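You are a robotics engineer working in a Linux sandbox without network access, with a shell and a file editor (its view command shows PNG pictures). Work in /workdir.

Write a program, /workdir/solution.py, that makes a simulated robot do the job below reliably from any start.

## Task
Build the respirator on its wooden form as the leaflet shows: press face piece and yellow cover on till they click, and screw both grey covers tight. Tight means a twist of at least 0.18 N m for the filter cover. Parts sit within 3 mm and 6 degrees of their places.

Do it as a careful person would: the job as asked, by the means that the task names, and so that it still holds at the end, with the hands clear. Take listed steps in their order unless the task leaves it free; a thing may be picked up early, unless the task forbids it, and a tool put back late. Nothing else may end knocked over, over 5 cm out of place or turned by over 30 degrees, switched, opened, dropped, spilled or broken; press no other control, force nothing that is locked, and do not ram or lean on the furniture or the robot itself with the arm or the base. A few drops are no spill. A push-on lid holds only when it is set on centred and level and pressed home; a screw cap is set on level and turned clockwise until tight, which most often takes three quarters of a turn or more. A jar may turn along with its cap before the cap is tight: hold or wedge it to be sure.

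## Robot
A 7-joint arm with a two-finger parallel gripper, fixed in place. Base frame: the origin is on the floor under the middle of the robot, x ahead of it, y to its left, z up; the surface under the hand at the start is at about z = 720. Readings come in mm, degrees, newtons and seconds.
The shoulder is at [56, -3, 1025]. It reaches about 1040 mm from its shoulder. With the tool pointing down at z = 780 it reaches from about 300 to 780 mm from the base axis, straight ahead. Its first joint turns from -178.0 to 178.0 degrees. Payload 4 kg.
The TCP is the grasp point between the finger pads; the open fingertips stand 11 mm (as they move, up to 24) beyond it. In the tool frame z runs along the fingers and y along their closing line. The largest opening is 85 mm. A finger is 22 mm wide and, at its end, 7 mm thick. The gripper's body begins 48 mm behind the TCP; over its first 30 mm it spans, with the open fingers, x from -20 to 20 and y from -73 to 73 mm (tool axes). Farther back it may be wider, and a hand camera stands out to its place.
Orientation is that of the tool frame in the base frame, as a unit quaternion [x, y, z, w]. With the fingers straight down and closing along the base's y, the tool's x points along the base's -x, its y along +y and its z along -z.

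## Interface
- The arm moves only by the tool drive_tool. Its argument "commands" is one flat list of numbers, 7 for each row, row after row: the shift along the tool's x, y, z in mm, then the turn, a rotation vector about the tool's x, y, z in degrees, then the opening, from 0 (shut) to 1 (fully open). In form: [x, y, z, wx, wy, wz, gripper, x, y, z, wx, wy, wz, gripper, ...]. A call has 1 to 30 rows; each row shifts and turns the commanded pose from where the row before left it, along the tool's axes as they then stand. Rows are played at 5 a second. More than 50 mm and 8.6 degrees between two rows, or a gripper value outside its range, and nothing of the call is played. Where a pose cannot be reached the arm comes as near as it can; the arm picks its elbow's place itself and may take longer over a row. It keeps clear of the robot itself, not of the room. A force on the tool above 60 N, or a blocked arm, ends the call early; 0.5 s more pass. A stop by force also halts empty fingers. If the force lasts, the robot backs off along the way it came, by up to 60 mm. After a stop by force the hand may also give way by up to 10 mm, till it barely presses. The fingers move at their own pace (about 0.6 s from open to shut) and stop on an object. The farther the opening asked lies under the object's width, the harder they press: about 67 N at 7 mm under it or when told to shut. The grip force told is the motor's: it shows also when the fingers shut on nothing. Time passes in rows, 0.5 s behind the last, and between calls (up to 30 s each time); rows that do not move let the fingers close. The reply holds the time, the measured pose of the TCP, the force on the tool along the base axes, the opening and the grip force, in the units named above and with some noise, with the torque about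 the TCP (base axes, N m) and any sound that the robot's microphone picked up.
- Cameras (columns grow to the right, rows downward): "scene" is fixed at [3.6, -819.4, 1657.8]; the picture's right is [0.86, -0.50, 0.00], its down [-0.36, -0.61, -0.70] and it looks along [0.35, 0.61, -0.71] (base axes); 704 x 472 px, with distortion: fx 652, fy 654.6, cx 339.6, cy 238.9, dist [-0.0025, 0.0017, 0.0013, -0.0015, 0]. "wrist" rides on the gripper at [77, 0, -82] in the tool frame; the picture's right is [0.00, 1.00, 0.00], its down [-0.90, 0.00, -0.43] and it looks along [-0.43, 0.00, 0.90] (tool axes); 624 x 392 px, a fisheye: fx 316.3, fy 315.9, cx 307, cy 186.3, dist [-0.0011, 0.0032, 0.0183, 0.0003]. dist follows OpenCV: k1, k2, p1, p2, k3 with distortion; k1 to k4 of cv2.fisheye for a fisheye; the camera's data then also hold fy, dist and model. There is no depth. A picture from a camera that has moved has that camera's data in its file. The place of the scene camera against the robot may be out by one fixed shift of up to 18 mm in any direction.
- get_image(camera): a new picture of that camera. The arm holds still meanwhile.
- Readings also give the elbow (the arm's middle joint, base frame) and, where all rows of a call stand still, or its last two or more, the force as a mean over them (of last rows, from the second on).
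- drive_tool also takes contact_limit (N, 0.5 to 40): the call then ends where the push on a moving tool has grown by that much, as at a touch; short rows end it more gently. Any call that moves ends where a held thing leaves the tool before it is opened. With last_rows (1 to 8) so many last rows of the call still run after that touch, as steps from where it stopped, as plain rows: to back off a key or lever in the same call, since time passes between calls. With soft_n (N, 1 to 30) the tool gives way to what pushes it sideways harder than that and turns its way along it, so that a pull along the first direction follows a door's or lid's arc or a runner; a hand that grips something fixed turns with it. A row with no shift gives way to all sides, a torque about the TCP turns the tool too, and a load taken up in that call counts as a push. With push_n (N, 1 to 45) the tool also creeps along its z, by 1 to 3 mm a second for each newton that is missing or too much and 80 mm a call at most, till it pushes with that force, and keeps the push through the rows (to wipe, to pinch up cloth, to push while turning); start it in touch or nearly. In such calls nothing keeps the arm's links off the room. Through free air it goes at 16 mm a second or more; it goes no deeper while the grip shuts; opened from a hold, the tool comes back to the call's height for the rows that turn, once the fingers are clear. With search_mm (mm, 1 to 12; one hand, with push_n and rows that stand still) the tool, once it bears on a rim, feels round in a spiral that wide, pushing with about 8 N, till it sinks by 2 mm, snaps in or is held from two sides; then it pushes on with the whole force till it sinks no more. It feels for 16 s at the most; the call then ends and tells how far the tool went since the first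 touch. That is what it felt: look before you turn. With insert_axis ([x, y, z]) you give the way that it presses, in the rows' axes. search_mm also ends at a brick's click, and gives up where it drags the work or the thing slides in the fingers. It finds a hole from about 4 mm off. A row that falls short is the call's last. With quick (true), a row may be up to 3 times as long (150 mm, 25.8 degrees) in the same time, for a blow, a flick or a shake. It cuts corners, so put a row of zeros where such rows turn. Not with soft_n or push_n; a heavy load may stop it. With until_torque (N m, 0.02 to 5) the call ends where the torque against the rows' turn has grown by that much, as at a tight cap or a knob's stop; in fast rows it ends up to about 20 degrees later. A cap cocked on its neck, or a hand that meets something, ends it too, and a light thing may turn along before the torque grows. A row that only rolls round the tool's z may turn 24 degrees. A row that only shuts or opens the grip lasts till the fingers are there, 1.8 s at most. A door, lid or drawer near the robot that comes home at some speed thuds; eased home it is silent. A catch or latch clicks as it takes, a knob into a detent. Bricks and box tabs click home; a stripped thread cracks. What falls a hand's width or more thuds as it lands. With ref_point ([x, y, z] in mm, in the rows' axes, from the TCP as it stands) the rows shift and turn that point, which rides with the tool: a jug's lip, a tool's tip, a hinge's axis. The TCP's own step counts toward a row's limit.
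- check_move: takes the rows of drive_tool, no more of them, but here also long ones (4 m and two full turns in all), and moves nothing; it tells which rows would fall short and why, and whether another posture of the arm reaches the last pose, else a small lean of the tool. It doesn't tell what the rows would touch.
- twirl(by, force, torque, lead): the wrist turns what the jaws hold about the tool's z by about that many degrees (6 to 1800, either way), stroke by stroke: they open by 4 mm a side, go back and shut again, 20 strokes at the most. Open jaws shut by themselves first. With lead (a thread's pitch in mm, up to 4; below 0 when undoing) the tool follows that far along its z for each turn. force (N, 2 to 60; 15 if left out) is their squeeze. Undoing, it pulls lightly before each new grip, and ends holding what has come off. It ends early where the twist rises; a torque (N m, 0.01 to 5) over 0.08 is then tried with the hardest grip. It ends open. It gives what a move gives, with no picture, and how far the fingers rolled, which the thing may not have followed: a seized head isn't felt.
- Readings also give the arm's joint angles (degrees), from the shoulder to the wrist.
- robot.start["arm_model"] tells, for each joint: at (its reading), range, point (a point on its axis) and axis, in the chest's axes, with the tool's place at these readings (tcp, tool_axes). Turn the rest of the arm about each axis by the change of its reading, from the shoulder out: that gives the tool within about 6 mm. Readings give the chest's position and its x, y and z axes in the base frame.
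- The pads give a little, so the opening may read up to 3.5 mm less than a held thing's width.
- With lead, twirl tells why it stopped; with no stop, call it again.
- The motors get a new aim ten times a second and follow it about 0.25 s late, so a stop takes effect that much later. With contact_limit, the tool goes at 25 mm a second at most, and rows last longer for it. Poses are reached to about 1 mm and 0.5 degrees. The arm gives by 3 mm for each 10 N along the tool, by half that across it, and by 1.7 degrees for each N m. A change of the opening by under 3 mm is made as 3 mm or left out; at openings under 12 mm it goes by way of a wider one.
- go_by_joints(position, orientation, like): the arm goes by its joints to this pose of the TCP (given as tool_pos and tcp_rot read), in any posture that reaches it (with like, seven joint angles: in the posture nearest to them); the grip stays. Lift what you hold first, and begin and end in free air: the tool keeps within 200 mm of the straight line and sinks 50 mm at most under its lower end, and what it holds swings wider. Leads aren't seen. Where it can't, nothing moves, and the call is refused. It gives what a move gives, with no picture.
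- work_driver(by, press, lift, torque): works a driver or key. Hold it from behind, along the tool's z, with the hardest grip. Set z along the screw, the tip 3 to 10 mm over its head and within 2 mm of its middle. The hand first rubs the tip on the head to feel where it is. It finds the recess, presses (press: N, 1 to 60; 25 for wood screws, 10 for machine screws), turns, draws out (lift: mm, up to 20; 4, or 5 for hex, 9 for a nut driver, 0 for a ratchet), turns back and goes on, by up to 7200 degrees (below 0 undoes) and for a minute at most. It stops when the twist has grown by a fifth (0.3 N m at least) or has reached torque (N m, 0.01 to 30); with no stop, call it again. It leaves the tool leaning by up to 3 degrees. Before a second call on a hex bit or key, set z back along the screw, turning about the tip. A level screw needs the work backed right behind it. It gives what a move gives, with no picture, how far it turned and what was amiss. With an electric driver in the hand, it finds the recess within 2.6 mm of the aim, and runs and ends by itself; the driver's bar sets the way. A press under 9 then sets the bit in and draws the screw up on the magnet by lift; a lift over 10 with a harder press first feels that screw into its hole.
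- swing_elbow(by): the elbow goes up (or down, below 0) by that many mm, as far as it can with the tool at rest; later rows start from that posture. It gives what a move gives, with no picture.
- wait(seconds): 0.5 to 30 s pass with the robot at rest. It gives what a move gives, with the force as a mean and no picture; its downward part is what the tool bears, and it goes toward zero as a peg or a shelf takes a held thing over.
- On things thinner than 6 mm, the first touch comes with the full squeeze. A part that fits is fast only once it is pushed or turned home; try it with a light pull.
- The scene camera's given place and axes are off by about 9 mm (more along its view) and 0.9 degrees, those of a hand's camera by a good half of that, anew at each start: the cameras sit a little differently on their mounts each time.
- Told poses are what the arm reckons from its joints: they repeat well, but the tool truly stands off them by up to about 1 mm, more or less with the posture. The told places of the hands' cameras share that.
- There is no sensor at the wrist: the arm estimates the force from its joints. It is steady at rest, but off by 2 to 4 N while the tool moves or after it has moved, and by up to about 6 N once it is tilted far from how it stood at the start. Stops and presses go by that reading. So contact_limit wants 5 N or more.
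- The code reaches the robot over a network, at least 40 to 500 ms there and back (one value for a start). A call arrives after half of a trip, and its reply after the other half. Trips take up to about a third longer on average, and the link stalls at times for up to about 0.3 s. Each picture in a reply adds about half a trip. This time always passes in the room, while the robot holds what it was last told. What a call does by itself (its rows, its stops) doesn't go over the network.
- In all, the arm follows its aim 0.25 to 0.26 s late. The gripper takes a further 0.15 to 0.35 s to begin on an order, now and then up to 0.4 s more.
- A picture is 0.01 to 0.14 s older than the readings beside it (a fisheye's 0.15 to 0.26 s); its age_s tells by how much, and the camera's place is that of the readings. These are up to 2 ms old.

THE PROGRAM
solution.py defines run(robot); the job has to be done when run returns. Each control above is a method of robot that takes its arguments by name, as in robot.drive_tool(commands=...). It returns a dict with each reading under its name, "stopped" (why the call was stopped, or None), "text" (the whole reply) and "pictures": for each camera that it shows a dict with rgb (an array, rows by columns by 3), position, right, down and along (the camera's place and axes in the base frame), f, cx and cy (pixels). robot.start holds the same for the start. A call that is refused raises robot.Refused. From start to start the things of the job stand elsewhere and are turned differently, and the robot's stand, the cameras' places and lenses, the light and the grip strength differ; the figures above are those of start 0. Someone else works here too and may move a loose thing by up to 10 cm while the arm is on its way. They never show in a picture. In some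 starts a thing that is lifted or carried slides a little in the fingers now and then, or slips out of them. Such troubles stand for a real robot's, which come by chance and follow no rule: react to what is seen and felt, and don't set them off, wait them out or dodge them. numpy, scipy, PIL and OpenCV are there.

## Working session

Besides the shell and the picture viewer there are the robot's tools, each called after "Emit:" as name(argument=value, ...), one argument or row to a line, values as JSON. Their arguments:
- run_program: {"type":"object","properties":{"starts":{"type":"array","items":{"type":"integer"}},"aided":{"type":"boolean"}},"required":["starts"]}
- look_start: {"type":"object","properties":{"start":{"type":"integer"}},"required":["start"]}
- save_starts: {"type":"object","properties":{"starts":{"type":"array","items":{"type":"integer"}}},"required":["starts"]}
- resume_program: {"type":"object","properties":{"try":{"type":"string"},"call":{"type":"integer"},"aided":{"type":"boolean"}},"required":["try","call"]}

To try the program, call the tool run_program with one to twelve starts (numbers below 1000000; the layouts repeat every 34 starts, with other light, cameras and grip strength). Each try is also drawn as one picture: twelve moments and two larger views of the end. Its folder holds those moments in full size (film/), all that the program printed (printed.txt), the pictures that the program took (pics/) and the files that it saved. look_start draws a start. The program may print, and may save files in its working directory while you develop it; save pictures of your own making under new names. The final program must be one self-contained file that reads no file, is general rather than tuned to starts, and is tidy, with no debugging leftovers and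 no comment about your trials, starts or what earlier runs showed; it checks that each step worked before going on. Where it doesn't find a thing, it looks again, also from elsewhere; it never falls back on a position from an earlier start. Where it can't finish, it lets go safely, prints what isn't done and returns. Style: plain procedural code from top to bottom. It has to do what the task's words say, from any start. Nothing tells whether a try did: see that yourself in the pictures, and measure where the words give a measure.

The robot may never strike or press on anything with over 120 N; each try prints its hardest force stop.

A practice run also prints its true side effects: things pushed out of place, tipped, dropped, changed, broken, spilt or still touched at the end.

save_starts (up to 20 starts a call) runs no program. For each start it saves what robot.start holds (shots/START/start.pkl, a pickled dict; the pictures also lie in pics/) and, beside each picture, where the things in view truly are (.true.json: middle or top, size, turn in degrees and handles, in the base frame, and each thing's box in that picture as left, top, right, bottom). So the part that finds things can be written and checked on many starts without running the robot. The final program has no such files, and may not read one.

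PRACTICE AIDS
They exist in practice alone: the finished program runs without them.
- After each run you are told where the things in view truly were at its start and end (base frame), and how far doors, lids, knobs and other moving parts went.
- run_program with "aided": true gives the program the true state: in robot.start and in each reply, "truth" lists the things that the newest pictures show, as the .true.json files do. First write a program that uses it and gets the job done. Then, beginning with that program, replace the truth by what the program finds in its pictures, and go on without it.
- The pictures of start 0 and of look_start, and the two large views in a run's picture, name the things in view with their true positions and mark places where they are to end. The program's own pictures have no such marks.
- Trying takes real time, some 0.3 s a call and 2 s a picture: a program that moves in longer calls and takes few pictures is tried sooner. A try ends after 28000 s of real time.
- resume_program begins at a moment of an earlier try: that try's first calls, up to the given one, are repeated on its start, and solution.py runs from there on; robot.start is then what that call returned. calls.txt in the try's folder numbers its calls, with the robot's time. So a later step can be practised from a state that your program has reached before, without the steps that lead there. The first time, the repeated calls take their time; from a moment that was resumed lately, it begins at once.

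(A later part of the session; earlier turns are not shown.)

```bash
cd /workdir; cat src/p0_head.py src/p1_arm.py src/p2_cam.py
```

```text
"""Build the respirator on its wooden form, in the order of the leaflet.

Lengths are in mm, angles in degrees, places in the base frame. A pose of a part is
[x, y, z of its foot, turn, tilt about x, tilt about y]. The hand's heading is the
direction in which its camera looks across the table.
"""
from contextlib import suppress
from functools import lru_cache
from itertools import product

import cv2
import numpy as np
from scipy.ndimage import gaussian_filter1d
from scipy.optimize import least_squares
from scipy.spatial.transform import Rotation

TABLE = 720.0
CAMERA_AT = np.array([77.0, 0.0, -82.0])
BOARD_HALF, BOARD_THICK, FORM_TOP = 84.9, 9.8, 43.5
CUP_APART, OUTLET_BACK = 44.0, 52.0
LEAFLET_WIDE, LEAFLET_TALL, LEAFLET_LEAN = 420.0, 265.0, 30.0
NEAR, FAR, WHOLE = 1, -1, 0
UP = np.array([0.0, 0.0, 1.0])

# The steps of the leaflet: a part, and the cup (0, 1) or the outlet (2) where it goes.
STEPS = [("face piece", None), ("valve disc", 0), ("valve disc", 1), ("valve disc", 2),
         ("filter", 0), ("filter", 1), ("grey cover", 0), ("grey cover", 1), ("yellow cover", 2)]

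# Round edges of each part: ahead, left, radius, height, and the half that the camera sees.
RINGS = {
    "valve disc": [(0, 0, 12.5, 1.8, FAR), (0, 0, 12.5, 0.1, NEAR)],
    "seated valve": [(0, 0, 12.5, 1.8, WHOLE), (0, 0, 3.9, 18, WHOLE)],
    "filter": [(0, 0, 24, 21.8, FAR), (0, 0, 23.9, 19.2, NEAR), (0, 0, 24, 0.6, NEAR), (0, 0, 9, 22, WHOLE)],
    "grey cover": [(0, 0, 29.5, 23.7, FAR), (0, 0, 29.5, 0, NEAR), (0, 0, 27.6, 23.7, WHOLE),
                   (0, 0, 19.3, 23.7, WHOLE), (0, 0, 16.6, 23.7, WHOLE), (0, 0, 8.2, 23.7, WHOLE)],
    "yellow cover": [(0, 0, 19.1, 21, FAR), (0, 0, 19.1, 1, NEAR), (0, 0, 17, 21.8, WHOLE)],
    "cup": [(0, 0, 27, 61.3, FAR), (0, 0, 26.8, 42.3, NEAR), (0, 0, 24.7, 61.3, FAR),
            (0, 0, 24.6, 50.7, FAR), (0, 0, 12.9, 47, FAR), (0, 0, 13.9, 50.2, NEAR)],
    "outlet": [(0, 0, 16.3, 53.8, FAR), (0, 0, 13, 47, FAR), (0, 0, 14, 54.6, NEAR),
               (0, 0, 16.5, 46.8, NEAR), (0, 0, 19.3, 43.2, NEAR)],
}
SOCKETS = [("cup", 0, CUP_APART), ("cup", 0, -CUP_APART), ("outlet", -OUTLET_BACK, 0)]
RINGS["face piece"] = [(ahead, left, *ring[2:]) for kind, ahead, left in SOCKETS for ring in RINGS[kind]]

# How each part looks from above at a height: colour, weight, and patches (ahead, left, inner and outer radius).
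PATTERNS = {
    "valve disc": (2, [("orange", 1, [(0, 0, 0, 12.5)]), ("orange", -1, [(0, 0, 15, 24)])]),
    "filter": (22, [("pink", 1, [(0, 0, 9, 24)]), ("pink", -1, [(0, 0, 26, 36)])]),
    "grey cover": (23, [("ribbed", 1, [(0, 0, 0, 29.5)]), ("ribbed", -1, [(0, 0, 33, 43)])]),
    "grey lump": (23, [("dull", 0.9, [(0, 0, 0, 12)]), ("dull", -0.9, [(0, 0, 37, 47)])]),
    "yellow cover": (21, [("yellow", 1, [(0, 0, 0, 19)]), ("yellow", -1, [(0, 0, 21, 31)])]),
    "face piece": (58, [
        ("black", 0.6, [(0, -CUP_APART, 0, 27), (0, CUP_APART, 0, 27), (-OUTLET_BACK, 0, 0, 17), (-12, 0, 0, 18)]),
        ("blue", 0.4, [(32, 0, 0, 18), (-32, -27, 0, 9), (-32, 27, 0, 9)]),
        ("black", -0.4, [(36, 0, 0, 24), (-38, -34, 0, 16), (-38, 34, 0, 16), (0, -84, 0, 12), (0, 84, 0, 12)])]),
}

# The round parts as stacks of tubes (inner and outer radius, lower and upper end), with the height
# of their middle, their colour, and how well their edges must match a picture.
SOLIDS = {
    "valve disc": ([(0, 12.5, 0, 2), (0, 3.9, 2, 18)], 4, "orange", 0.22),
    "filter": ([(9, 24, 0, 2.6), (9, 24, 2.6, 19.4), (9, 24, 19.4, 22)], 11, "pink", 0.4),
    "grey cover": ([(27.6, 29.5, 0, 23.7), (16.6, 19.3, 22.7, 23.7), (0, 8.2, 22.7, 23.7)], 12, "grey", 0.45),
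    "yellow cover": ([(17, 19.1, 0, 21.7), (0, 5, 20.7, 21.7)], 11, "yellow", 0.35),
    "cup": ([(24.7, 27, 42.3, 61.3), (13, 24.7, 42.3, 50.7)], 52, "black", 0.25),
}

# The bare form and the face piece on it as columns: ahead, left, top over the table, radius.
FORM_COLUMNS = [(-20, 0, FORM_TOP, 40), (25, 0, FORM_TOP, 30)]
FACE_COLUMNS = [(-10, 0, 36, 60), (36, 0, 44, 34), (0, 0, 58, 45), (30, 0, 60, 22), (-OUTLET_BACK, 0, 67.6, 19),
                (-25, 68, 32, 10), (-25, -68, 32, 10), (0, CUP_APART, 63, 27), (0, -CUP_APART, 63, 27)]
FACE_COLUMNS += [(26 * np.cos(angle), left + 26 * np.sin(angle), 74.3, 1.3)
                 for left in (CUP_APART, -CUP_APART) for angle in np.radians(np.arange(0, 360, 10))]

# Opening to come with, height of the fingertips over the foot, opening to shut to, width held, opening to let go.
GRIPS = {
    "face piece": (58, 52.5, 0, 43.3, 58), "valve disc": (30, 9.5, 0, 7, 18), "filter": (66, 13.5, 44, 47.3, 58),
    "grey cover": (76, 6, 0, 59.3, 74), "yellow cover": (56, 7, 0, 37.9, 52),
}

# Heights of each part's foot over the table: clear of what it must pass, set on, and home.
LEVELS = {
    "face piece": (50, 14.5, 13), "valve disc": (70, 59.3, 59.3), "filter": (80, 63, 63),
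    "grey cover": (88, 70.7, 64.3), "yellow cover": (71, 60.5, 59),
}

# By how much a light part in the fingers looks out of place against the dark face piece, in the tool frame.
GLARE = {
    "face piece": (0, 0, 0), "valve disc": (-0.75, 0, 0), "filter": (1.15, 0, -1.5),
    "grey cover": (0.9, 0, -1.1), "yellow cover": (1.1, 0, -1.4),
}

# Where to try a part that stays on a rim: distance and direction from the middle of its place.
PROBES = [(0, 0)] + [(1.1, angle) for angle in (180, 0, 240, 60, 120, 300)]
PROBES += [(2.1, angle) for angle in (180, 0, 225, 45, 135, 315, 90, 270)]

# Hue range and least saturation of each colour, against the white of the table.
COLOURS = {
    "wood": (24, 46, 0.22), "orange": (8, 38, 0.55), "yellow": (41, 62, 0.45),
    "pink": (305, 350, 0.3), "blue": (195, 222, 0.25),
}

state = {}


class Unfinished(Exception):
    """The job cannot go on."""


class Setback(Exception):
    """A try at a step went wrong; the step can be begun again."""


def unit(angle):
    return np.array([np.cos(np.radians(angle)), np.sin(np.radians(angle))])


def bearing(vector):
    return np.degrees(np.arctan2(vector[1], vector[0]))


def wrap(angle):
    return (angle + 180) % 360 - 180


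def rotation(vector):
    return Rotation.from_rotvec(vector, degrees=True).as_matrix()


def beside(pose, ahead, left):
    """The point on the plan that lies so far ahead and to the left of a pose."""
    return pose[:2] + ahead * unit(pose[3]) + left * unit(pose[3] + 90)


# ---------------------------------------------------------------- the arm

def tool_axes(heading, lean=0.0):
    """Fingers down; a positive lean swings their tips toward the heading."""
    return rotation([0, 0, heading]) @ rotation([0, -lean, 0]) @ np.diag([-1.0, 1.0, -1.0])


def tip_length(opening):
    """How far the fingertips stand beyond the TCP at an opening."""
    return np.interp(opening, [0, 13, 25, 38, 50, 59, 72, 85], [24, 24.3, 23.9, 22.8, 21, 19, 15.5, 11])


def listen(reply):
    sounds = [line for line in reply["text"].splitlines() if line.startswith("heard")]
    state["heard"] += sounds
    state["popped"] |= any("pop" in line for line in sounds)
    return reply


def heard(*sounds):
    return any(sound in line for line in state["heard"] for sound in sounds)


def note(reply):
    state["reply"] = reply
    state["at"] = np.array(reply["tool_pos"], float)
    state["axes"] = Rotation.from_quat(reply["tcp_rot"]).as_matrix()
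    return listen(reply)


def outward(place):
    """The heading at which the wrist is in the middle of its range over a place."""
    return bearing(place[:2] - state["shoulder"][:2]) + 180


def adopt_pose():
    """Take the measured pose as the commanded one, with the wrist's winding."""
    axes, roll = state["axes"], state["reply"]["joint angles"][6]
    heading = bearing(axes[:, 1]) - 90
    turn = wrap(heading - outward(state["at"]))
    if abs(turn) > 90 and turn * roll < 0:
        turn += 360 * np.sign(roll)
    state["aim"], state["aim_axes"] = state["at"].copy(), axes
    state["heading"] = outward(state["at"]) + turn
    state["lean"] = np.degrees(np.arcsin(axes[:2, 2] @ unit(heading)))


def move(place=None, heading=None, lean=None, opening=None, step=40.0, rest=0, **options):
    """Go in a straight line; the heading is reached the way that the wrist allows."""
    start, axes = state["aim"], state["aim_axes"]
    place = start if place is None else np.array(place, float)
    heading = state["heading"] + (0 if heading is None else wrap(heading - state["heading"]))
    if abs(heading - outward(place)) > 188:
        heading = outward(place) + wrap(heading - outward(place))
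    lean = state["lean"] if lean is None else lean
    if opening is not None:
        state["opening"] = opening
    way, turn, tip = place - start, heading - state["heading"], lean - state["lean"]
    askew = Rotation.from_matrix(axes @ tool_axes(state["heading"], state["lean"]).T).as_rotvec(degrees=True)
    count = int(np.ceil(max(np.linalg.norm(way) / step, (np.hypot(turn, tip) + np.linalg.norm(askew)) / 8, 1)))
    rows, poses = [], [axes]
    for done in np.arange(1, count + 1) / count:
        plain = tool_axes(state["heading"] + turn * done, state["lean"] + tip * done)
        poses.append(rotation(askew * (1 - done)) @ plain)
        spin = Rotation.from_matrix(poses[-2].T @ poses[-1]).as_rotvec(degrees=True)
        rows.append([*(poses[-2].T @ way / count), *spin, state["opening"] / 85])
    rows += [[0, 0, 0, 0, 0, 0, state["opening"] / 85]] * rest
    for first in range(0, len(rows), 30):
        commands = [float(value) for row in rows[first:first + 30] for value in row]
        reply = note(state["robot"].drive_tool(commands=commands, **options))
        if reply["stopped"]:
            break
    state.update(aim=place, aim_axes=poses[-1], heading=heading, lean=lean)
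    short = np.linalg.norm(state["at"] - place) > 4 + 0.35 * np.linalg.norm(reply["ft_force"])
    if reply["stopped"] or "push_n" in options:
        if abs(turn) + abs(tip) > 1 or "until_torque" in options:
            adopt_pose()
        elif "push_n" in options or not way.any():
            state["aim"] = state["at"].copy()
        else:
            state["aim"] = start + way * (way @ (state["at"] - start)) / (way @ way)
    elif short or "out of reach" in reply["text"]:
        adopt_pose()
    return reply


def rise(height, **options):
    return move([*state["aim"][:2], height], **options)


def reachable(place, axes):
    """Whether elbow and wrist stay well within their ranges at a pose of the tool."""
    upper, fore, hand = state["links"]
    way = place - hand * axes[:, 2] - state["shoulder"]
    elbow = np.degrees(np.arccos(np.clip((way @ way - upper ** 2 - fore ** 2) / (2 * upper * fore), -1, 1)))
    slope = bearing([np.hypot(*way[:2]), way[2]]) - bearing(fore * unit(0) + upper * unit(elbow))
    forearm = [*(unit(slope)[0] * unit(bearing(way))), unit(slope)[1]]
    return 26 < elbow < 142 and axes[:, 2] @ forearm > np.cos(np.radians(112))


def measure_arm(start):
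    """The place of the shoulder, and the lengths of upper arm, forearm and hand."""
    model = start["arm_model"]
    points = np.array(model["point"]) + start["chest position"]
    state["shoulder"] = np.array([*points[0, :2], points[1, 2]])
    state["links"] = np.linalg.norm(np.diff([*model["point"][1:6:2], model["tcp"]], axis=0), axis=1)


def unwind(place):
    """Go by the joints into the plain posture, elbow up and camera outward."""
    heading = outward(place)
    try:
        note(state["robot"].go_by_joints(
            position=[float(value) for value in place],
            orientation=Rotation.from_matrix(tool_axes(heading)).as_quat().tolist(),
            like=[float(heading - 180), 20.0, 0.0, 85.0, 0.0, 75.0, 0.0]))
    except state["robot"].Refused:
        move(place, heading, 0)
        return
    state.update(aim=np.array(place, float), aim_axes=tool_axes(heading), heading=heading, lean=0.0)


# ---------------------------------------------------------------- pictures

def make_view(picture):
    """A picture with its colours referred to the white of the table."""
    left, _, right = np.linalg.svd(np.array([picture["right"], picture["down"], picture["along"]], float).T)
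    rgb = picture["rgb"].astype(np.float32)
    least = rgb.min(axis=2)
    rgb /= np.median(rgb[least >= np.percentile(least, 88)], axis=0)
    return {**picture, "told_axes": left @ right, "rgb": rgb, "tone": np.sqrt(rgb + 0.01),
            "hsv": cv2.cvtColor(cv2.GaussianBlur(rgb, (0, 0), 0.7), cv2.COLOR_RGB2HSV),
            "hand": (state["at"], state["axes"], state["reply"]["grip_width"])}


def look(camera="wrist"):
    return make_view(listen(state["robot"].get_image(camera=camera))["pictures"][camera])


def camera_pose(view):
    """The told pose of a camera; for the wrist, with its mounting error taken out."""
    axes = view["told_axes"]
    if view["model"] != "fisheye":
        return np.array(view["position"], float), axes
    place = view["hand"][0] + view["hand"][1] @ CAMERA_AT
    return place + axes @ state["mount"][:3], axes @ rotation(state["mount"][3:])


def project(view, points):
    place, axes = camera_pose(view)
    local = (points - place) @ axes
    across, k = np.hypot(local[..., 0], local[..., 1]) + 1e-9, view["dist"]
    if view["model"] == "fisheye":
        angle = np.arctan2(across, local[..., 2])
        square = angle * angle
        scale = angle * (1 + square * (k[0] + square * (k[1] + square * (k[2] + square * k[3])))) / across
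    else:
        scale = 1 / np.maximum(local[..., 2], 1)
    return np.stack([view["cx"] + view["f"] * scale * local[..., 0],
                     view["cy"] + view["fy"] * scale * local[..., 1]], axis=-1)


def sample(image, pixels, method=cv2.INTER_LINEAR):
    pixels = pixels.astype(np.float32)
    return cv2.remap(image, pixels[..., 0], pixels[..., 1], method)


def open_part(view):
    """Where the picture shows the room and not the fingers."""
    if "open" not in view:
        view["open"] = np.zeros(view["rgb"].shape[:2], np.float32)
        view["open"][4:-4, 4:-4] = 1
        if view["model"] == "fisheye":
            place, axes, opening = view["hand"]
            tip, inner = tip_length(opening), opening / 2
            for side in (-1, 1):
                for shape in ([(inner - 1, tip), (inner + 8, tip), (inner - 1, -25), (inner + 8, -25)],
                              [(inner + 5, tip - 12), (inner + 16, tip - 12), (inner, -30), (inner + 22, -30)]):
                    corners = np.array([[x, side * y, z] for y, z in shape for x in (-11.5, 11.5)])
                    hull = cv2.convexHull(project(view, place + corners @ axes.T).astype(np.int32))
                    cv2.fillConvexPoly(view["open"], hull, 0)
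            knuckles = int(project(view, place + axes @ [15, inner, tip - 34])[1])
            columns = np.abs(np.arange(view["open"].shape[1]) - view["cx"]) > 2.4 * inner
            view["open"][knuckles:, columns] = 0
    return view["open"]


def coloured(view, colour):
    hue, saturation, value = cv2.split(view["hsv"])
    if colour == "ribbed":
        window = cv2.getStructuringElement(cv2.MORPH_ELLIPSE, (9, 9))
        streaked = cv2.erode(value, window) < 0.68 * cv2.dilate(value, window)
        mask = (saturation * value < 0.1) & (value < 0.74) & streaked
    elif colour == "grey":
        mask = (saturation * value < 0.1) & (value > 0.25) & (value < 0.74)
    elif colour == "dull":
        mask = (saturation * value < 0.08) & (value > 0.15) & (value < 0.6)
    elif colour == "black":
        mask = (value < 0.5) & (saturation * value < 0.07)
    elif colour == "bright":
        mask = saturation * value > 0.14
    elif colour == "white":
        mask = (saturation < 0.16) & (value > 0.62)
    else:
        low, high, least = COLOURS[colour]
        mask = (hue > low) & (hue < high) & (saturation > least) & (value > 0.08)
    return mask.astype(np.float32)


def plan_grid(centre, half, pitch, height):
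    steps = np.arange(-half, half + 1e-6, pitch)
    x, y = np.meshgrid(centre[0] + steps, centre[1] + steps)
    return np.stack([x, y, np.full_like(x, height)], axis=-1)


def share(plan, seen, shape):
    """For each place, the share of a shape laid there that has a colour, and that is seen."""
    shape = shape.astype(np.float32) / shape.sum()
    cover = cv2.filter2D(seen, -1, shape, borderType=cv2.BORDER_CONSTANT)
    return cv2.filter2D(plan * seen, -1, shape, borderType=cv2.BORDER_CONSTANT) / np.maximum(cover, 0.05), cover


def spot_form(view):
    """Score and rough pose of the wooden square that is best seen in a picture."""
    grid = plan_grid([450, 0], 800, 5, TABLE + BOARD_THICK)
    pixels = project(view, grid)
    wood, seen = sample(coloured(view, "wood"), pixels), sample(open_part(view), pixels)
    local, best = plan_grid([0, 0], 165, 5, 0)[..., :2], (0.0, None)
    for turn in range(0, 90, 5):
        reach = np.maximum(np.abs(local @ unit(turn)), np.abs(local @ unit(turn + 90)))
        inside, cover = share(wood, seen, reach < BOARD_HALF)
        around, cover_around = share(wood, seen, (reach > BOARD_HALF) & (reach < BOARD_HALF + 30))
        score = (inside - 1.5 * around) * (cover > 0.7) * (cover_around > 0.6)
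        if score.max() > best[0]:
            x, y, _ = grid.reshape(-1, 3)[score.argmax()]
            best = (score.max(), np.array([x, y, TABLE, turn, 0, 0]))
    return best
```

```bash
cd /workdir; cat src/p3_fit.py src/p4_survey.py src/p5_find.py
```

```text
# ---------------------------------------------------------------- fitting outlines to edges

def pose_axes(pose):
    return rotation([pose[4], pose[5], 0]) @ rotation([0, 0, pose[3]])


def as_pose(foot, axes):
    tilt = Rotation.align_vectors(axes[:, 2], UP)[0]
    return np.array([*foot, bearing(tilt.inv().apply(axes[:, 0])), *tilt.as_rotvec(degrees=True)[:2]])


def outline(kind, eye):
    """Points on the edges of a thing and their outward normals, for an eye in its own frame."""
    points, normals = [], []
    if kind == "board":
        for side in range(0, 360, 90):
            normal = np.array([*unit(side), 0])
            height = 0 if eye @ normal > BOARD_HALF else BOARD_THICK
            for along in np.linspace(-78, 78, 40):
                points.append(BOARD_HALF * normal + [*(along * unit(side + 90)), height])
                normals.append(normal)
    elif kind == "form":
        cos, sin = unit(np.arange(0, 360, 4))
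        points = np.stack([56.2 * cos - 1.7, 37.6 * sin * (1 - 0.39 * cos), np.full_like(cos, FORM_TOP)], axis=1)
        normals = np.cross(np.roll(points, -1, axis=0) - np.roll(points, 1, axis=0), [0, 0, 1])
    elif kind == "squeezed valve":
        cos, sin = unit(np.arange(-60, 61, 4))
        points = np.concatenate([np.stack([12.5 * cos, 10.2 * sin, 0 * cos + z], axis=1) for z in (0, 2)])
        normals = points * [10.2 ** 2, 12.5 ** 2, 0]
    else:
        for ahead, left, radius, height, side in RINGS[kind]:
            for angle in np.linspace(0, 360, int(30 + 1.5 * radius), endpoint=False):
                normal = np.array([*unit(angle), 0])
                point = radius * normal + [ahead, left, height]
                if side * (normal @ (eye - point)) >= 0:
                    points.append(point)
                    normals.append(normal)
    return np.array(points), np.array(normals) / np.linalg.norm(normals, axis=1, keepdims=True)


def find_edges(view, kind, pose, reach, slack):
    """Match an outline to a picture: shift it by up to reach pixels, then each point by up to slack."""
    axes = pose_axes(pose)
    points, normals = outline(kind, (camera_pose(view)[0] - pose[:3]) @ axes)
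    pixels = project(view, pose[:3] + points @ axes.T)
    along = project(view, pose[:3] + (points + 0.1 * np.cross(normals, [0, 0, 1])) @ axes.T) - pixels
    along /= np.linalg.norm(along, axis=1, keepdims=True)
    across = along[:, ::-1] * [-1, 1]
    seen = sample(open_part(view), pixels[None])[0] > 0.9
    steps = np.arange(-reach - slack - 2, reach + slack + 2.01, 0.25)
    lines = pixels[:, None] + steps[:, None] * across[:, None]
    profile = sum(sample(view["tone"], lines + k * along[:, None], cv2.INTER_CUBIC) for k in (-1, 0, 1)) / 3
    slope = 4 * gaussian_filter1d(profile, 2.5, axis=1, order=1)
    strength = np.linalg.norm(slope + 1.0 * (slope - slope.mean(axis=2, keepdims=True)), axis=2) * seen[:, None]
    shifts = plan_grid([0, 0], reach, 0.5, 0)[..., :2].reshape(-1, 2)
    offsets = shifts[np.linalg.norm(shifts, axis=1) <= reach] @ across.T
    each = np.arange(len(points))
    votes = np.sqrt(strength)[each, np.rint((offsets - steps[0]) * 4).astype(int)].sum(axis=1)
    window = np.abs(steps - offsets[votes.argmax()][:, None]) <= slack
    best = np.clip((strength * window).argmax(axis=1), 1, len(steps) - 2)
    before, peak, after = (strength[each, best + k] for k in (-1, 0, 1))
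    offset = steps[best] + 0.125 * np.clip((before - after) / (before - 2 * peak + after - 1e-9), -1, 1)
    weight = np.clip(peak / 0.06, 0, 1) * (peak >= before) * (peak >= after) * (peak > 0.008)
    return {"view": view, "points": points, "pixels": pixels + offset[:, None] * across,
            "across": across, "weight": weight, "seen": seen}


def misfit(edges, pose):
    pixels = project(edges["view"], pose[:3] + edges["points"] @ pose_axes(pose).T)
    return ((pixels - edges["pixels"]) * edges["across"]).sum(axis=1)


def fit(views, kind, guess, freedom, reach=10, with_mount=False):
    """Refine a pose from pictures, and tell what share of the outline lies on edges.

    freedom holds, row by row, the changes of pose that are to be expected. If
    with_mount is set, the wrist camera's mounting error is refined along with the pose.
    """
    freedom, count = np.array(freedom, float), len(freedom)
    mount_spread = np.array([5, 5, 8, 0.6, 0.6, 0.6])
    values = np.concatenate([np.zeros(count), state["mount"] / mount_spread if with_mount else []])

    def apply(values):
        if with_mount:
            state["mount"] = values[count:] * mount_spread
        return guess + values[:count] @ freedom

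    def errors(values):
        pose = apply(values)
        scaled = np.concatenate([misfit(edges, pose) * edges["weight"] for edges in found]) / spread
        return np.concatenate([np.sign(scaled) * np.sqrt(np.log1p(scaled ** 2)), values])

    for shift, slack in ((reach, max(2, reach / 4)), (min(reach, 3), 2), (1, 1.5), (0.5, 1.25)):
        found = [find_edges(view, kind, apply(values), shift, slack) for view in views]
        spread = max(0.5, shift / 3)
        values = least_squares(errors, values, max_nfev=25).x
    pose = apply(values)
    hits = sum(((np.abs(misfit(edges, pose)) < 0.9) * (edges["weight"] > 0.3)).sum() for edges in found)
    return pose, hits / max(sum(edges["seen"].sum() for edges in found), 20)


def on_table(turning=False):
    return [[20, 0, 0, 0, 0, 0], [0, 20, 0, 0, 0, 0]] + turning * [[0, 0, 0, 10, 0, 0]]


# ---------------------------------------------------------------- getting to know the table

def by_leaflet(points):
    """How far points lie behind the leaflet's face, beyond its side edges, and above the table."""
    pose = state["leaflet"]
    offsets, height = points[..., :2] - pose[:2], points[..., 2] - TABLE
    return (offsets @ unit(pose[3]) - height * np.tan(np.radians(LEAFLET_LEAN)),
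            np.abs(offsets @ unit(pose[3] + 90)) - pose[4], height)


def by_form(points):
    """How far points lie ahead and to the left of the form."""
    return [(points[..., :2] - state["form"][:2]) @ unit(state["form"][3] + turn) for turn in (0, 90)]


def from_ends(points):
    """How far points are from the ends of the table, where walls may stand."""
    left = by_form(points)[1]
    return np.minimum(state["table"][1] + left, state["table"][2] - left)


def in_the_open(place):
    """The nearest place at which the upright hand is free to turn without touching the leaflet or a wall."""
    if "table" in state:
        inward = -np.sign(by_form(place)[1]) * np.array([*unit(state["form"][3] + 90), 0])
        place = place + max(125 - from_ends(place), 0) * inward
    if state["leaflet"] is not None:
        place = place - max(by_leaflet(place + 80 * UP)[0] + 135, 0) * np.array([*unit(state["leaflet"][3]), 0])
    return place


def look_from(place, height, heading):
    """Take a picture with the camera over a place, or as near to that as the arm reaches."""
    axes = tool_axes(heading)
    target = in_the_open(np.array([*(place - (axes @ CAMERA_AT)[:2]), height]))
    for _ in range(60):
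        if reachable(target, axes):
            break
        away = target[:2] - state["shoulder"][:2]
        target[:2] += 8 * np.sign(450 - np.linalg.norm(away)) * away / np.linalg.norm(away)
    move(target, heading, 0, rest=1)
    return look()


def find_form(start):
    """Rough pose of the form: from the first pictures, else from a sweep over the table."""
    score, form = max((spot_form(make_view(picture)) for picture in start["pictures"].values()), key=lambda f: f[0])
    directions = [20, 45, -10, -35]
    for _ in range(len(directions) + 1):
        place = form[:2] if score > 0.55 else state["shoulder"][:2] + 480 * unit(directions.pop(0))
        heading = outward(place)
        if "unwound" not in state:
            state["unwound"] = True
            unwind(np.array([*(state["shoulder"][:2] - 430 * unit(heading)), TABLE + 300]))
        score, form = spot_form(look_from(place - 70 * unit(heading), TABLE + 290, heading))
        if score > 0.7 and np.linalg.norm(form[:2] - place) < 120:
            return form
        if score <= 0.55:
            score, form = spot_form(look("scene"))
        if score <= 0.55 and not directions:
            break
    raise Unfinished("the wooden form was not found")


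def calibrate(form):
    """Look at the form from several sides, for its pose and the camera's mounting error; give the pictures."""
    views = []
    for turn, height, aside in ((0, 250, 0), (-90, 150, 0), (0, 120, -100), (0, 120, 100), (90, 150, 0)):
        heading = outward(form) + turn
        place = form[:2] - 0.25 * (height + 80) * unit(heading) + aside * unit(heading + 90)
        views.append(look_from(place, TABLE + height, heading))
    form, _ = fit(views[:1], "board", form, on_table(True), reach=16)
    form, _ = fit(views, "board", form, on_table(True), reach=24, with_mount=True)
    form, quality = fit(views, "board", form, on_table(True), reach=4, with_mount=True)
    if quality < 0.6:
        raise Unfinished("the wooden form was not seen clearly")
    ways = [form + [0, 0, 0, turn, 0, 0] for turn in range(0, 360, 90)]
    matches = [sum(find_edges(view, "form", way, 1, 1)["weight"].sum() for view in views) for way in ways]
    state["form"] = ways[np.argmax(matches)]
    return views


def sight_lines(view, pixels):
    place, axes = camera_pose(view)
    lens = np.array([[view["f"], 0, view["cx"]], [0, view["fy"], view["cy"]], [0, 0, 1]])
    flat = cv2.fisheye.undistortPoints(np.array(pixels).reshape(-1, 1, 2), lens, np.array(view["dist"]))[:, 0]
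    ways = np.column_stack([flat, np.ones(len(flat))]) @ axes.T
    return place, ways / np.linalg.norm(ways, axis=1, keepdims=True)


def triangulate(one, other):
    """The points in space of the marks that two wrist pictures have in common."""
    marks = [cv2.SIFT_create(contrastThreshold=0.02).detectAndCompute(
        np.clip(230 * view["tone"].mean(axis=2), 0, 255).astype(np.uint8), open_part(view).astype(np.uint8))
        for view in (one, other)]
    pairs = [best for best, second in cv2.BFMatcher().knnMatch(marks[0][1], marks[1][1], k=2)
             if best.distance < 0.8 * second.distance]
    if not pairs:
        return np.zeros((0, 3))
    start, ways = sight_lines(one, [marks[0][0][pair.queryIdx].pt for pair in pairs])
    end, other_ways = sight_lines(other, [marks[1][0][pair.trainIdx].pt for pair in pairs])
    normals = np.cross(ways, other_ways)
    sines = np.linalg.norm(normals, axis=1) + 1e-9
    depths = (np.cross(end - start, other_ways) * normals).sum(axis=1) / sines ** 2
    meet = (np.abs(normals @ (end - start)) < 1.5 * sines) & (depths > 100) & (sines > 0.07)
    return (start + depths[:, None] * ways)[meet]


def find_leaflet(rows):
    """The middle of the leaflet's lower edge, the way that it leans, and its half width."""
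    points = np.concatenate([triangulate(*pair) for row in rows for pair in zip(row, row[1:])])
    points = points[(points[:, 2] > TABLE + 30) & (points[:, 2] < TABLE + LEAFLET_TALL)]
    face, pose = points[:0], None
    for turn in range(360):
        feet = points[:, :2] @ unit(turn) - (points[:, 2] - TABLE) * np.tan(np.radians(LEAFLET_LEAN))
        together = np.abs(feet - feet[:, None]) < 4
        if len(feet) and together.sum(axis=1).max() > len(face):
            chosen = together[together.sum(axis=1).argmax()]
            face, pose = points[chosen], np.array([*(feet[chosen].mean() * unit(turn)), TABLE, turn])
    if len(face) < 25:
        return None
    right, left = np.sort(face[:, :2] @ unit(pose[3] + 90))[[1, -2]]
    pose[:2] = beside(pose, 0, (left + right) / 2)
    return np.array([*pose, max(LEAFLET_WIDE - (left - right) / 2, (left - right) / 2 + 5)])


# ---------------------------------------------------------------- finding parts

def in_sight(view, points):
    """Which points of a grid are in the picture, with neither fingers nor leaflet in front."""
    eye, shown = camera_pose(view)[0], sample(open_part(view), project(view, points))
    if state["leaflet"] is None:
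        return shown
    depth, eye_depth = by_leaflet(points)[0], by_leaflet(eye)[0]
    _, aside, height = by_leaflet(points + (depth / (depth - eye_depth + 1e-9))[..., None] * (eye - points))
    hidden = (depth * eye_depth < 0) & (aside < 0) & (height < LEAFLET_TALL)
    return shown * ~hidden


def patch_shape(patches, turn, pitch):
    half = pitch * np.ceil(max(np.hypot(ahead, left) + outer for ahead, left, _, outer in patches) / pitch)
    local, shape = plan_grid([0, 0], half, pitch, 0)[..., :2], False
    for ahead, left, inner, outer in patches:
        distance = np.linalg.norm(local - ahead * unit(turn) - left * unit(turn + 90), axis=-1)
        shape = shape | ((distance >= inner) & (distance < outer))
    return shape


def colour_plans(views, colours, grid):
    """How much of each colour the pictures show on a grid, steep views counting most, and what is seen."""
    plans, seen = dict.fromkeys(colours, 0), 0
    for view in views:
        eye, pixels = camera_pose(view)[0], project(view, grid)
        steep = (eye[2] - grid[..., 2]) / np.linalg.norm(grid - eye, axis=-1)
        weight = in_sight(view, grid) * (steep ** 4).astype(np.float32)
        plans = {colour: plan + weight * sample(coloured(view, colour), pixels) for colour, plan in plans.items()}
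        seen = seen + weight
    return {colour: plan / (seen + 1e-6) for colour, plan in plans.items()}, (seen > 0.03).astype(np.float32)


def spot(views, kind, centre, half, foot=TABLE):
    """Scores and rough poses of what looks like a part in some pictures, the best first."""
    height, pattern = PATTERNS[kind]
    pitch, turns = (4.0, range(0, 360, 10)) if kind == "face piece" else (2.5, [0])
    grid = plan_grid(centre, half, pitch, foot + height)
    plans, seen = colour_plans(views, [colour for colour, _, _ in pattern], grid)
    scores = []
    for turn in turns:
        shares = [share(plans[colour], seen, patch_shape(patches, turn, pitch)) for colour, _, patches in pattern]
        scores.append(sum(part[1] * found for part, (found, _) in zip(pattern, shares)) * (shares[0][1] > 0.75))
    score, turn = np.max(scores, axis=0), np.array(turns)[np.argmax(scores, axis=0)]
    peaks = (score == cv2.dilate(score, np.ones((15, 15)))) & (score > 0.3)
    found = [(value, np.array([*point[:2], foot, angle, 0, 0]))
             for value, point, angle in zip(score[peaks], grid[peaks], turn[peaks])]
    return sorted(found, key=lambda each: -each[0])


def find_parts(views, kind, centre, half):
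    """Poses of the parts of a kind that stand on the table around a place."""
    poses = []
    for score, pose in spot(views, kind, centre, half)[:8]:
        showing = [view for view in views if in_sight(view, pose[None, None, :3] + [0, 0, 10]).all()]
        nearest = sorted(showing, key=lambda view: np.linalg.norm(camera_pose(view)[0] - pose[:3]))[:2]
        if score < 0.42 or not nearest:
            continue
        sight = camera_pose(nearest[0])[0] - pose[:3] - PATTERNS[kind][0] * UP
        nearer, reach = np.array([*(sight / sight[2]), 0, 0, 0]), np.ceil(4 * nearest[0]["f"] / np.linalg.norm(sight))
        turns = (-10, -6, -2, 2, 6, 10) if kind == "face piece" else (0,)
        freedom = on_table(len(turns) > 1) + [nearer]
        pose, quality = max((fit(nearest, kind, pose + [0, 0, 0, turn, 0, 0], freedom, reach) for turn in turns),
                            key=lambda each: each[1])
        pose -= (pose[2] - TABLE) * nearer
        if score * quality > 0.33 and all(np.linalg.norm(pose[:2] - other[:2]) > 15 for other in poses):
            poses.append(pose)
    return poses


def bare_table(views):
    """A grid around the form, and for each point how much bare table some pictures show around it."""
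    grid = plan_grid(state["form"], 650, 5, TABLE + 10)
    plans, seen = colour_plans(views, ["white"], grid)
    return grid, 5 * cv2.distanceTransform(((plans["white"] > 0.6) * seen).astype(np.uint8), cv2.DIST_L2, 5)


def note_table(views):
    """Widen what is known of the table: how far it reaches toward the robot, to the right and to the left."""
    grid, room = bare_table(views)
    ahead, left = by_form(grid)
    labels = cv2.connectedComponents(((room > 20) & (ahead < BOARD_HALF)).astype(np.uint8))[1]
    top = np.isin(labels, labels[np.hypot(ahead, left) < 170]) & (labels > 0)
    reaches = [way[top].max(initial=BOARD_HALF) + 20 for way in (-ahead, -left, left)]
    state["table"] = np.maximum(state.get("table", 0), reaches)


def note_room(views):
    """Note the spots within easy reach, with the room that each of them has."""
    grid, room = bare_table(views)
    span = np.linalg.norm(grid[..., :2] - state["shoulder"][:2], axis=-1)
    usable = (span > 340) & (span < 640) & (by_leaflet(grid)[0] < -70) & (from_ends(grid) > 170)
    state["room"] = np.column_stack([grid[usable][:, :2], room[usable]])


def survey(sweep):
    """Pictures of the table on both sides of the form; they also tell where the leaflet stands."""
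    form, rows = state["form"], []
    ahead, stops = ((-20, (380, 290, 200)), (-130, (450, 300, 150)), (70, (500, 400, 100)))[sweep % 3]
    rise(TABLE + 300)
    for side in (-1, 1):
        rows.append([look_from(beside(form, ahead, side * left), TABLE + 300, form[3] - side * 90)
                     for left in stops[::-side]])
    note_table(rows[0] + rows[1])
    if state["leaflet"] is None:
        state["leaflet"] = find_leaflet(rows)
    return rows[0] + rows[1] + [look_from(beside(form, 100, 0), TABLE + 300, form[3] + 180)]


def take_stock():
    """Find the leaflet, the loose parts and the free room."""
    for sweep in range(3):
        views = survey(sweep)
        if state["leaflet"] is not None:
            state["parts"] = {kind: find_parts(views, kind, state["form"], 600) for kind in GRIPS}
            return note_room(views)
    raise Unfinished("the leaflet was not found")
```

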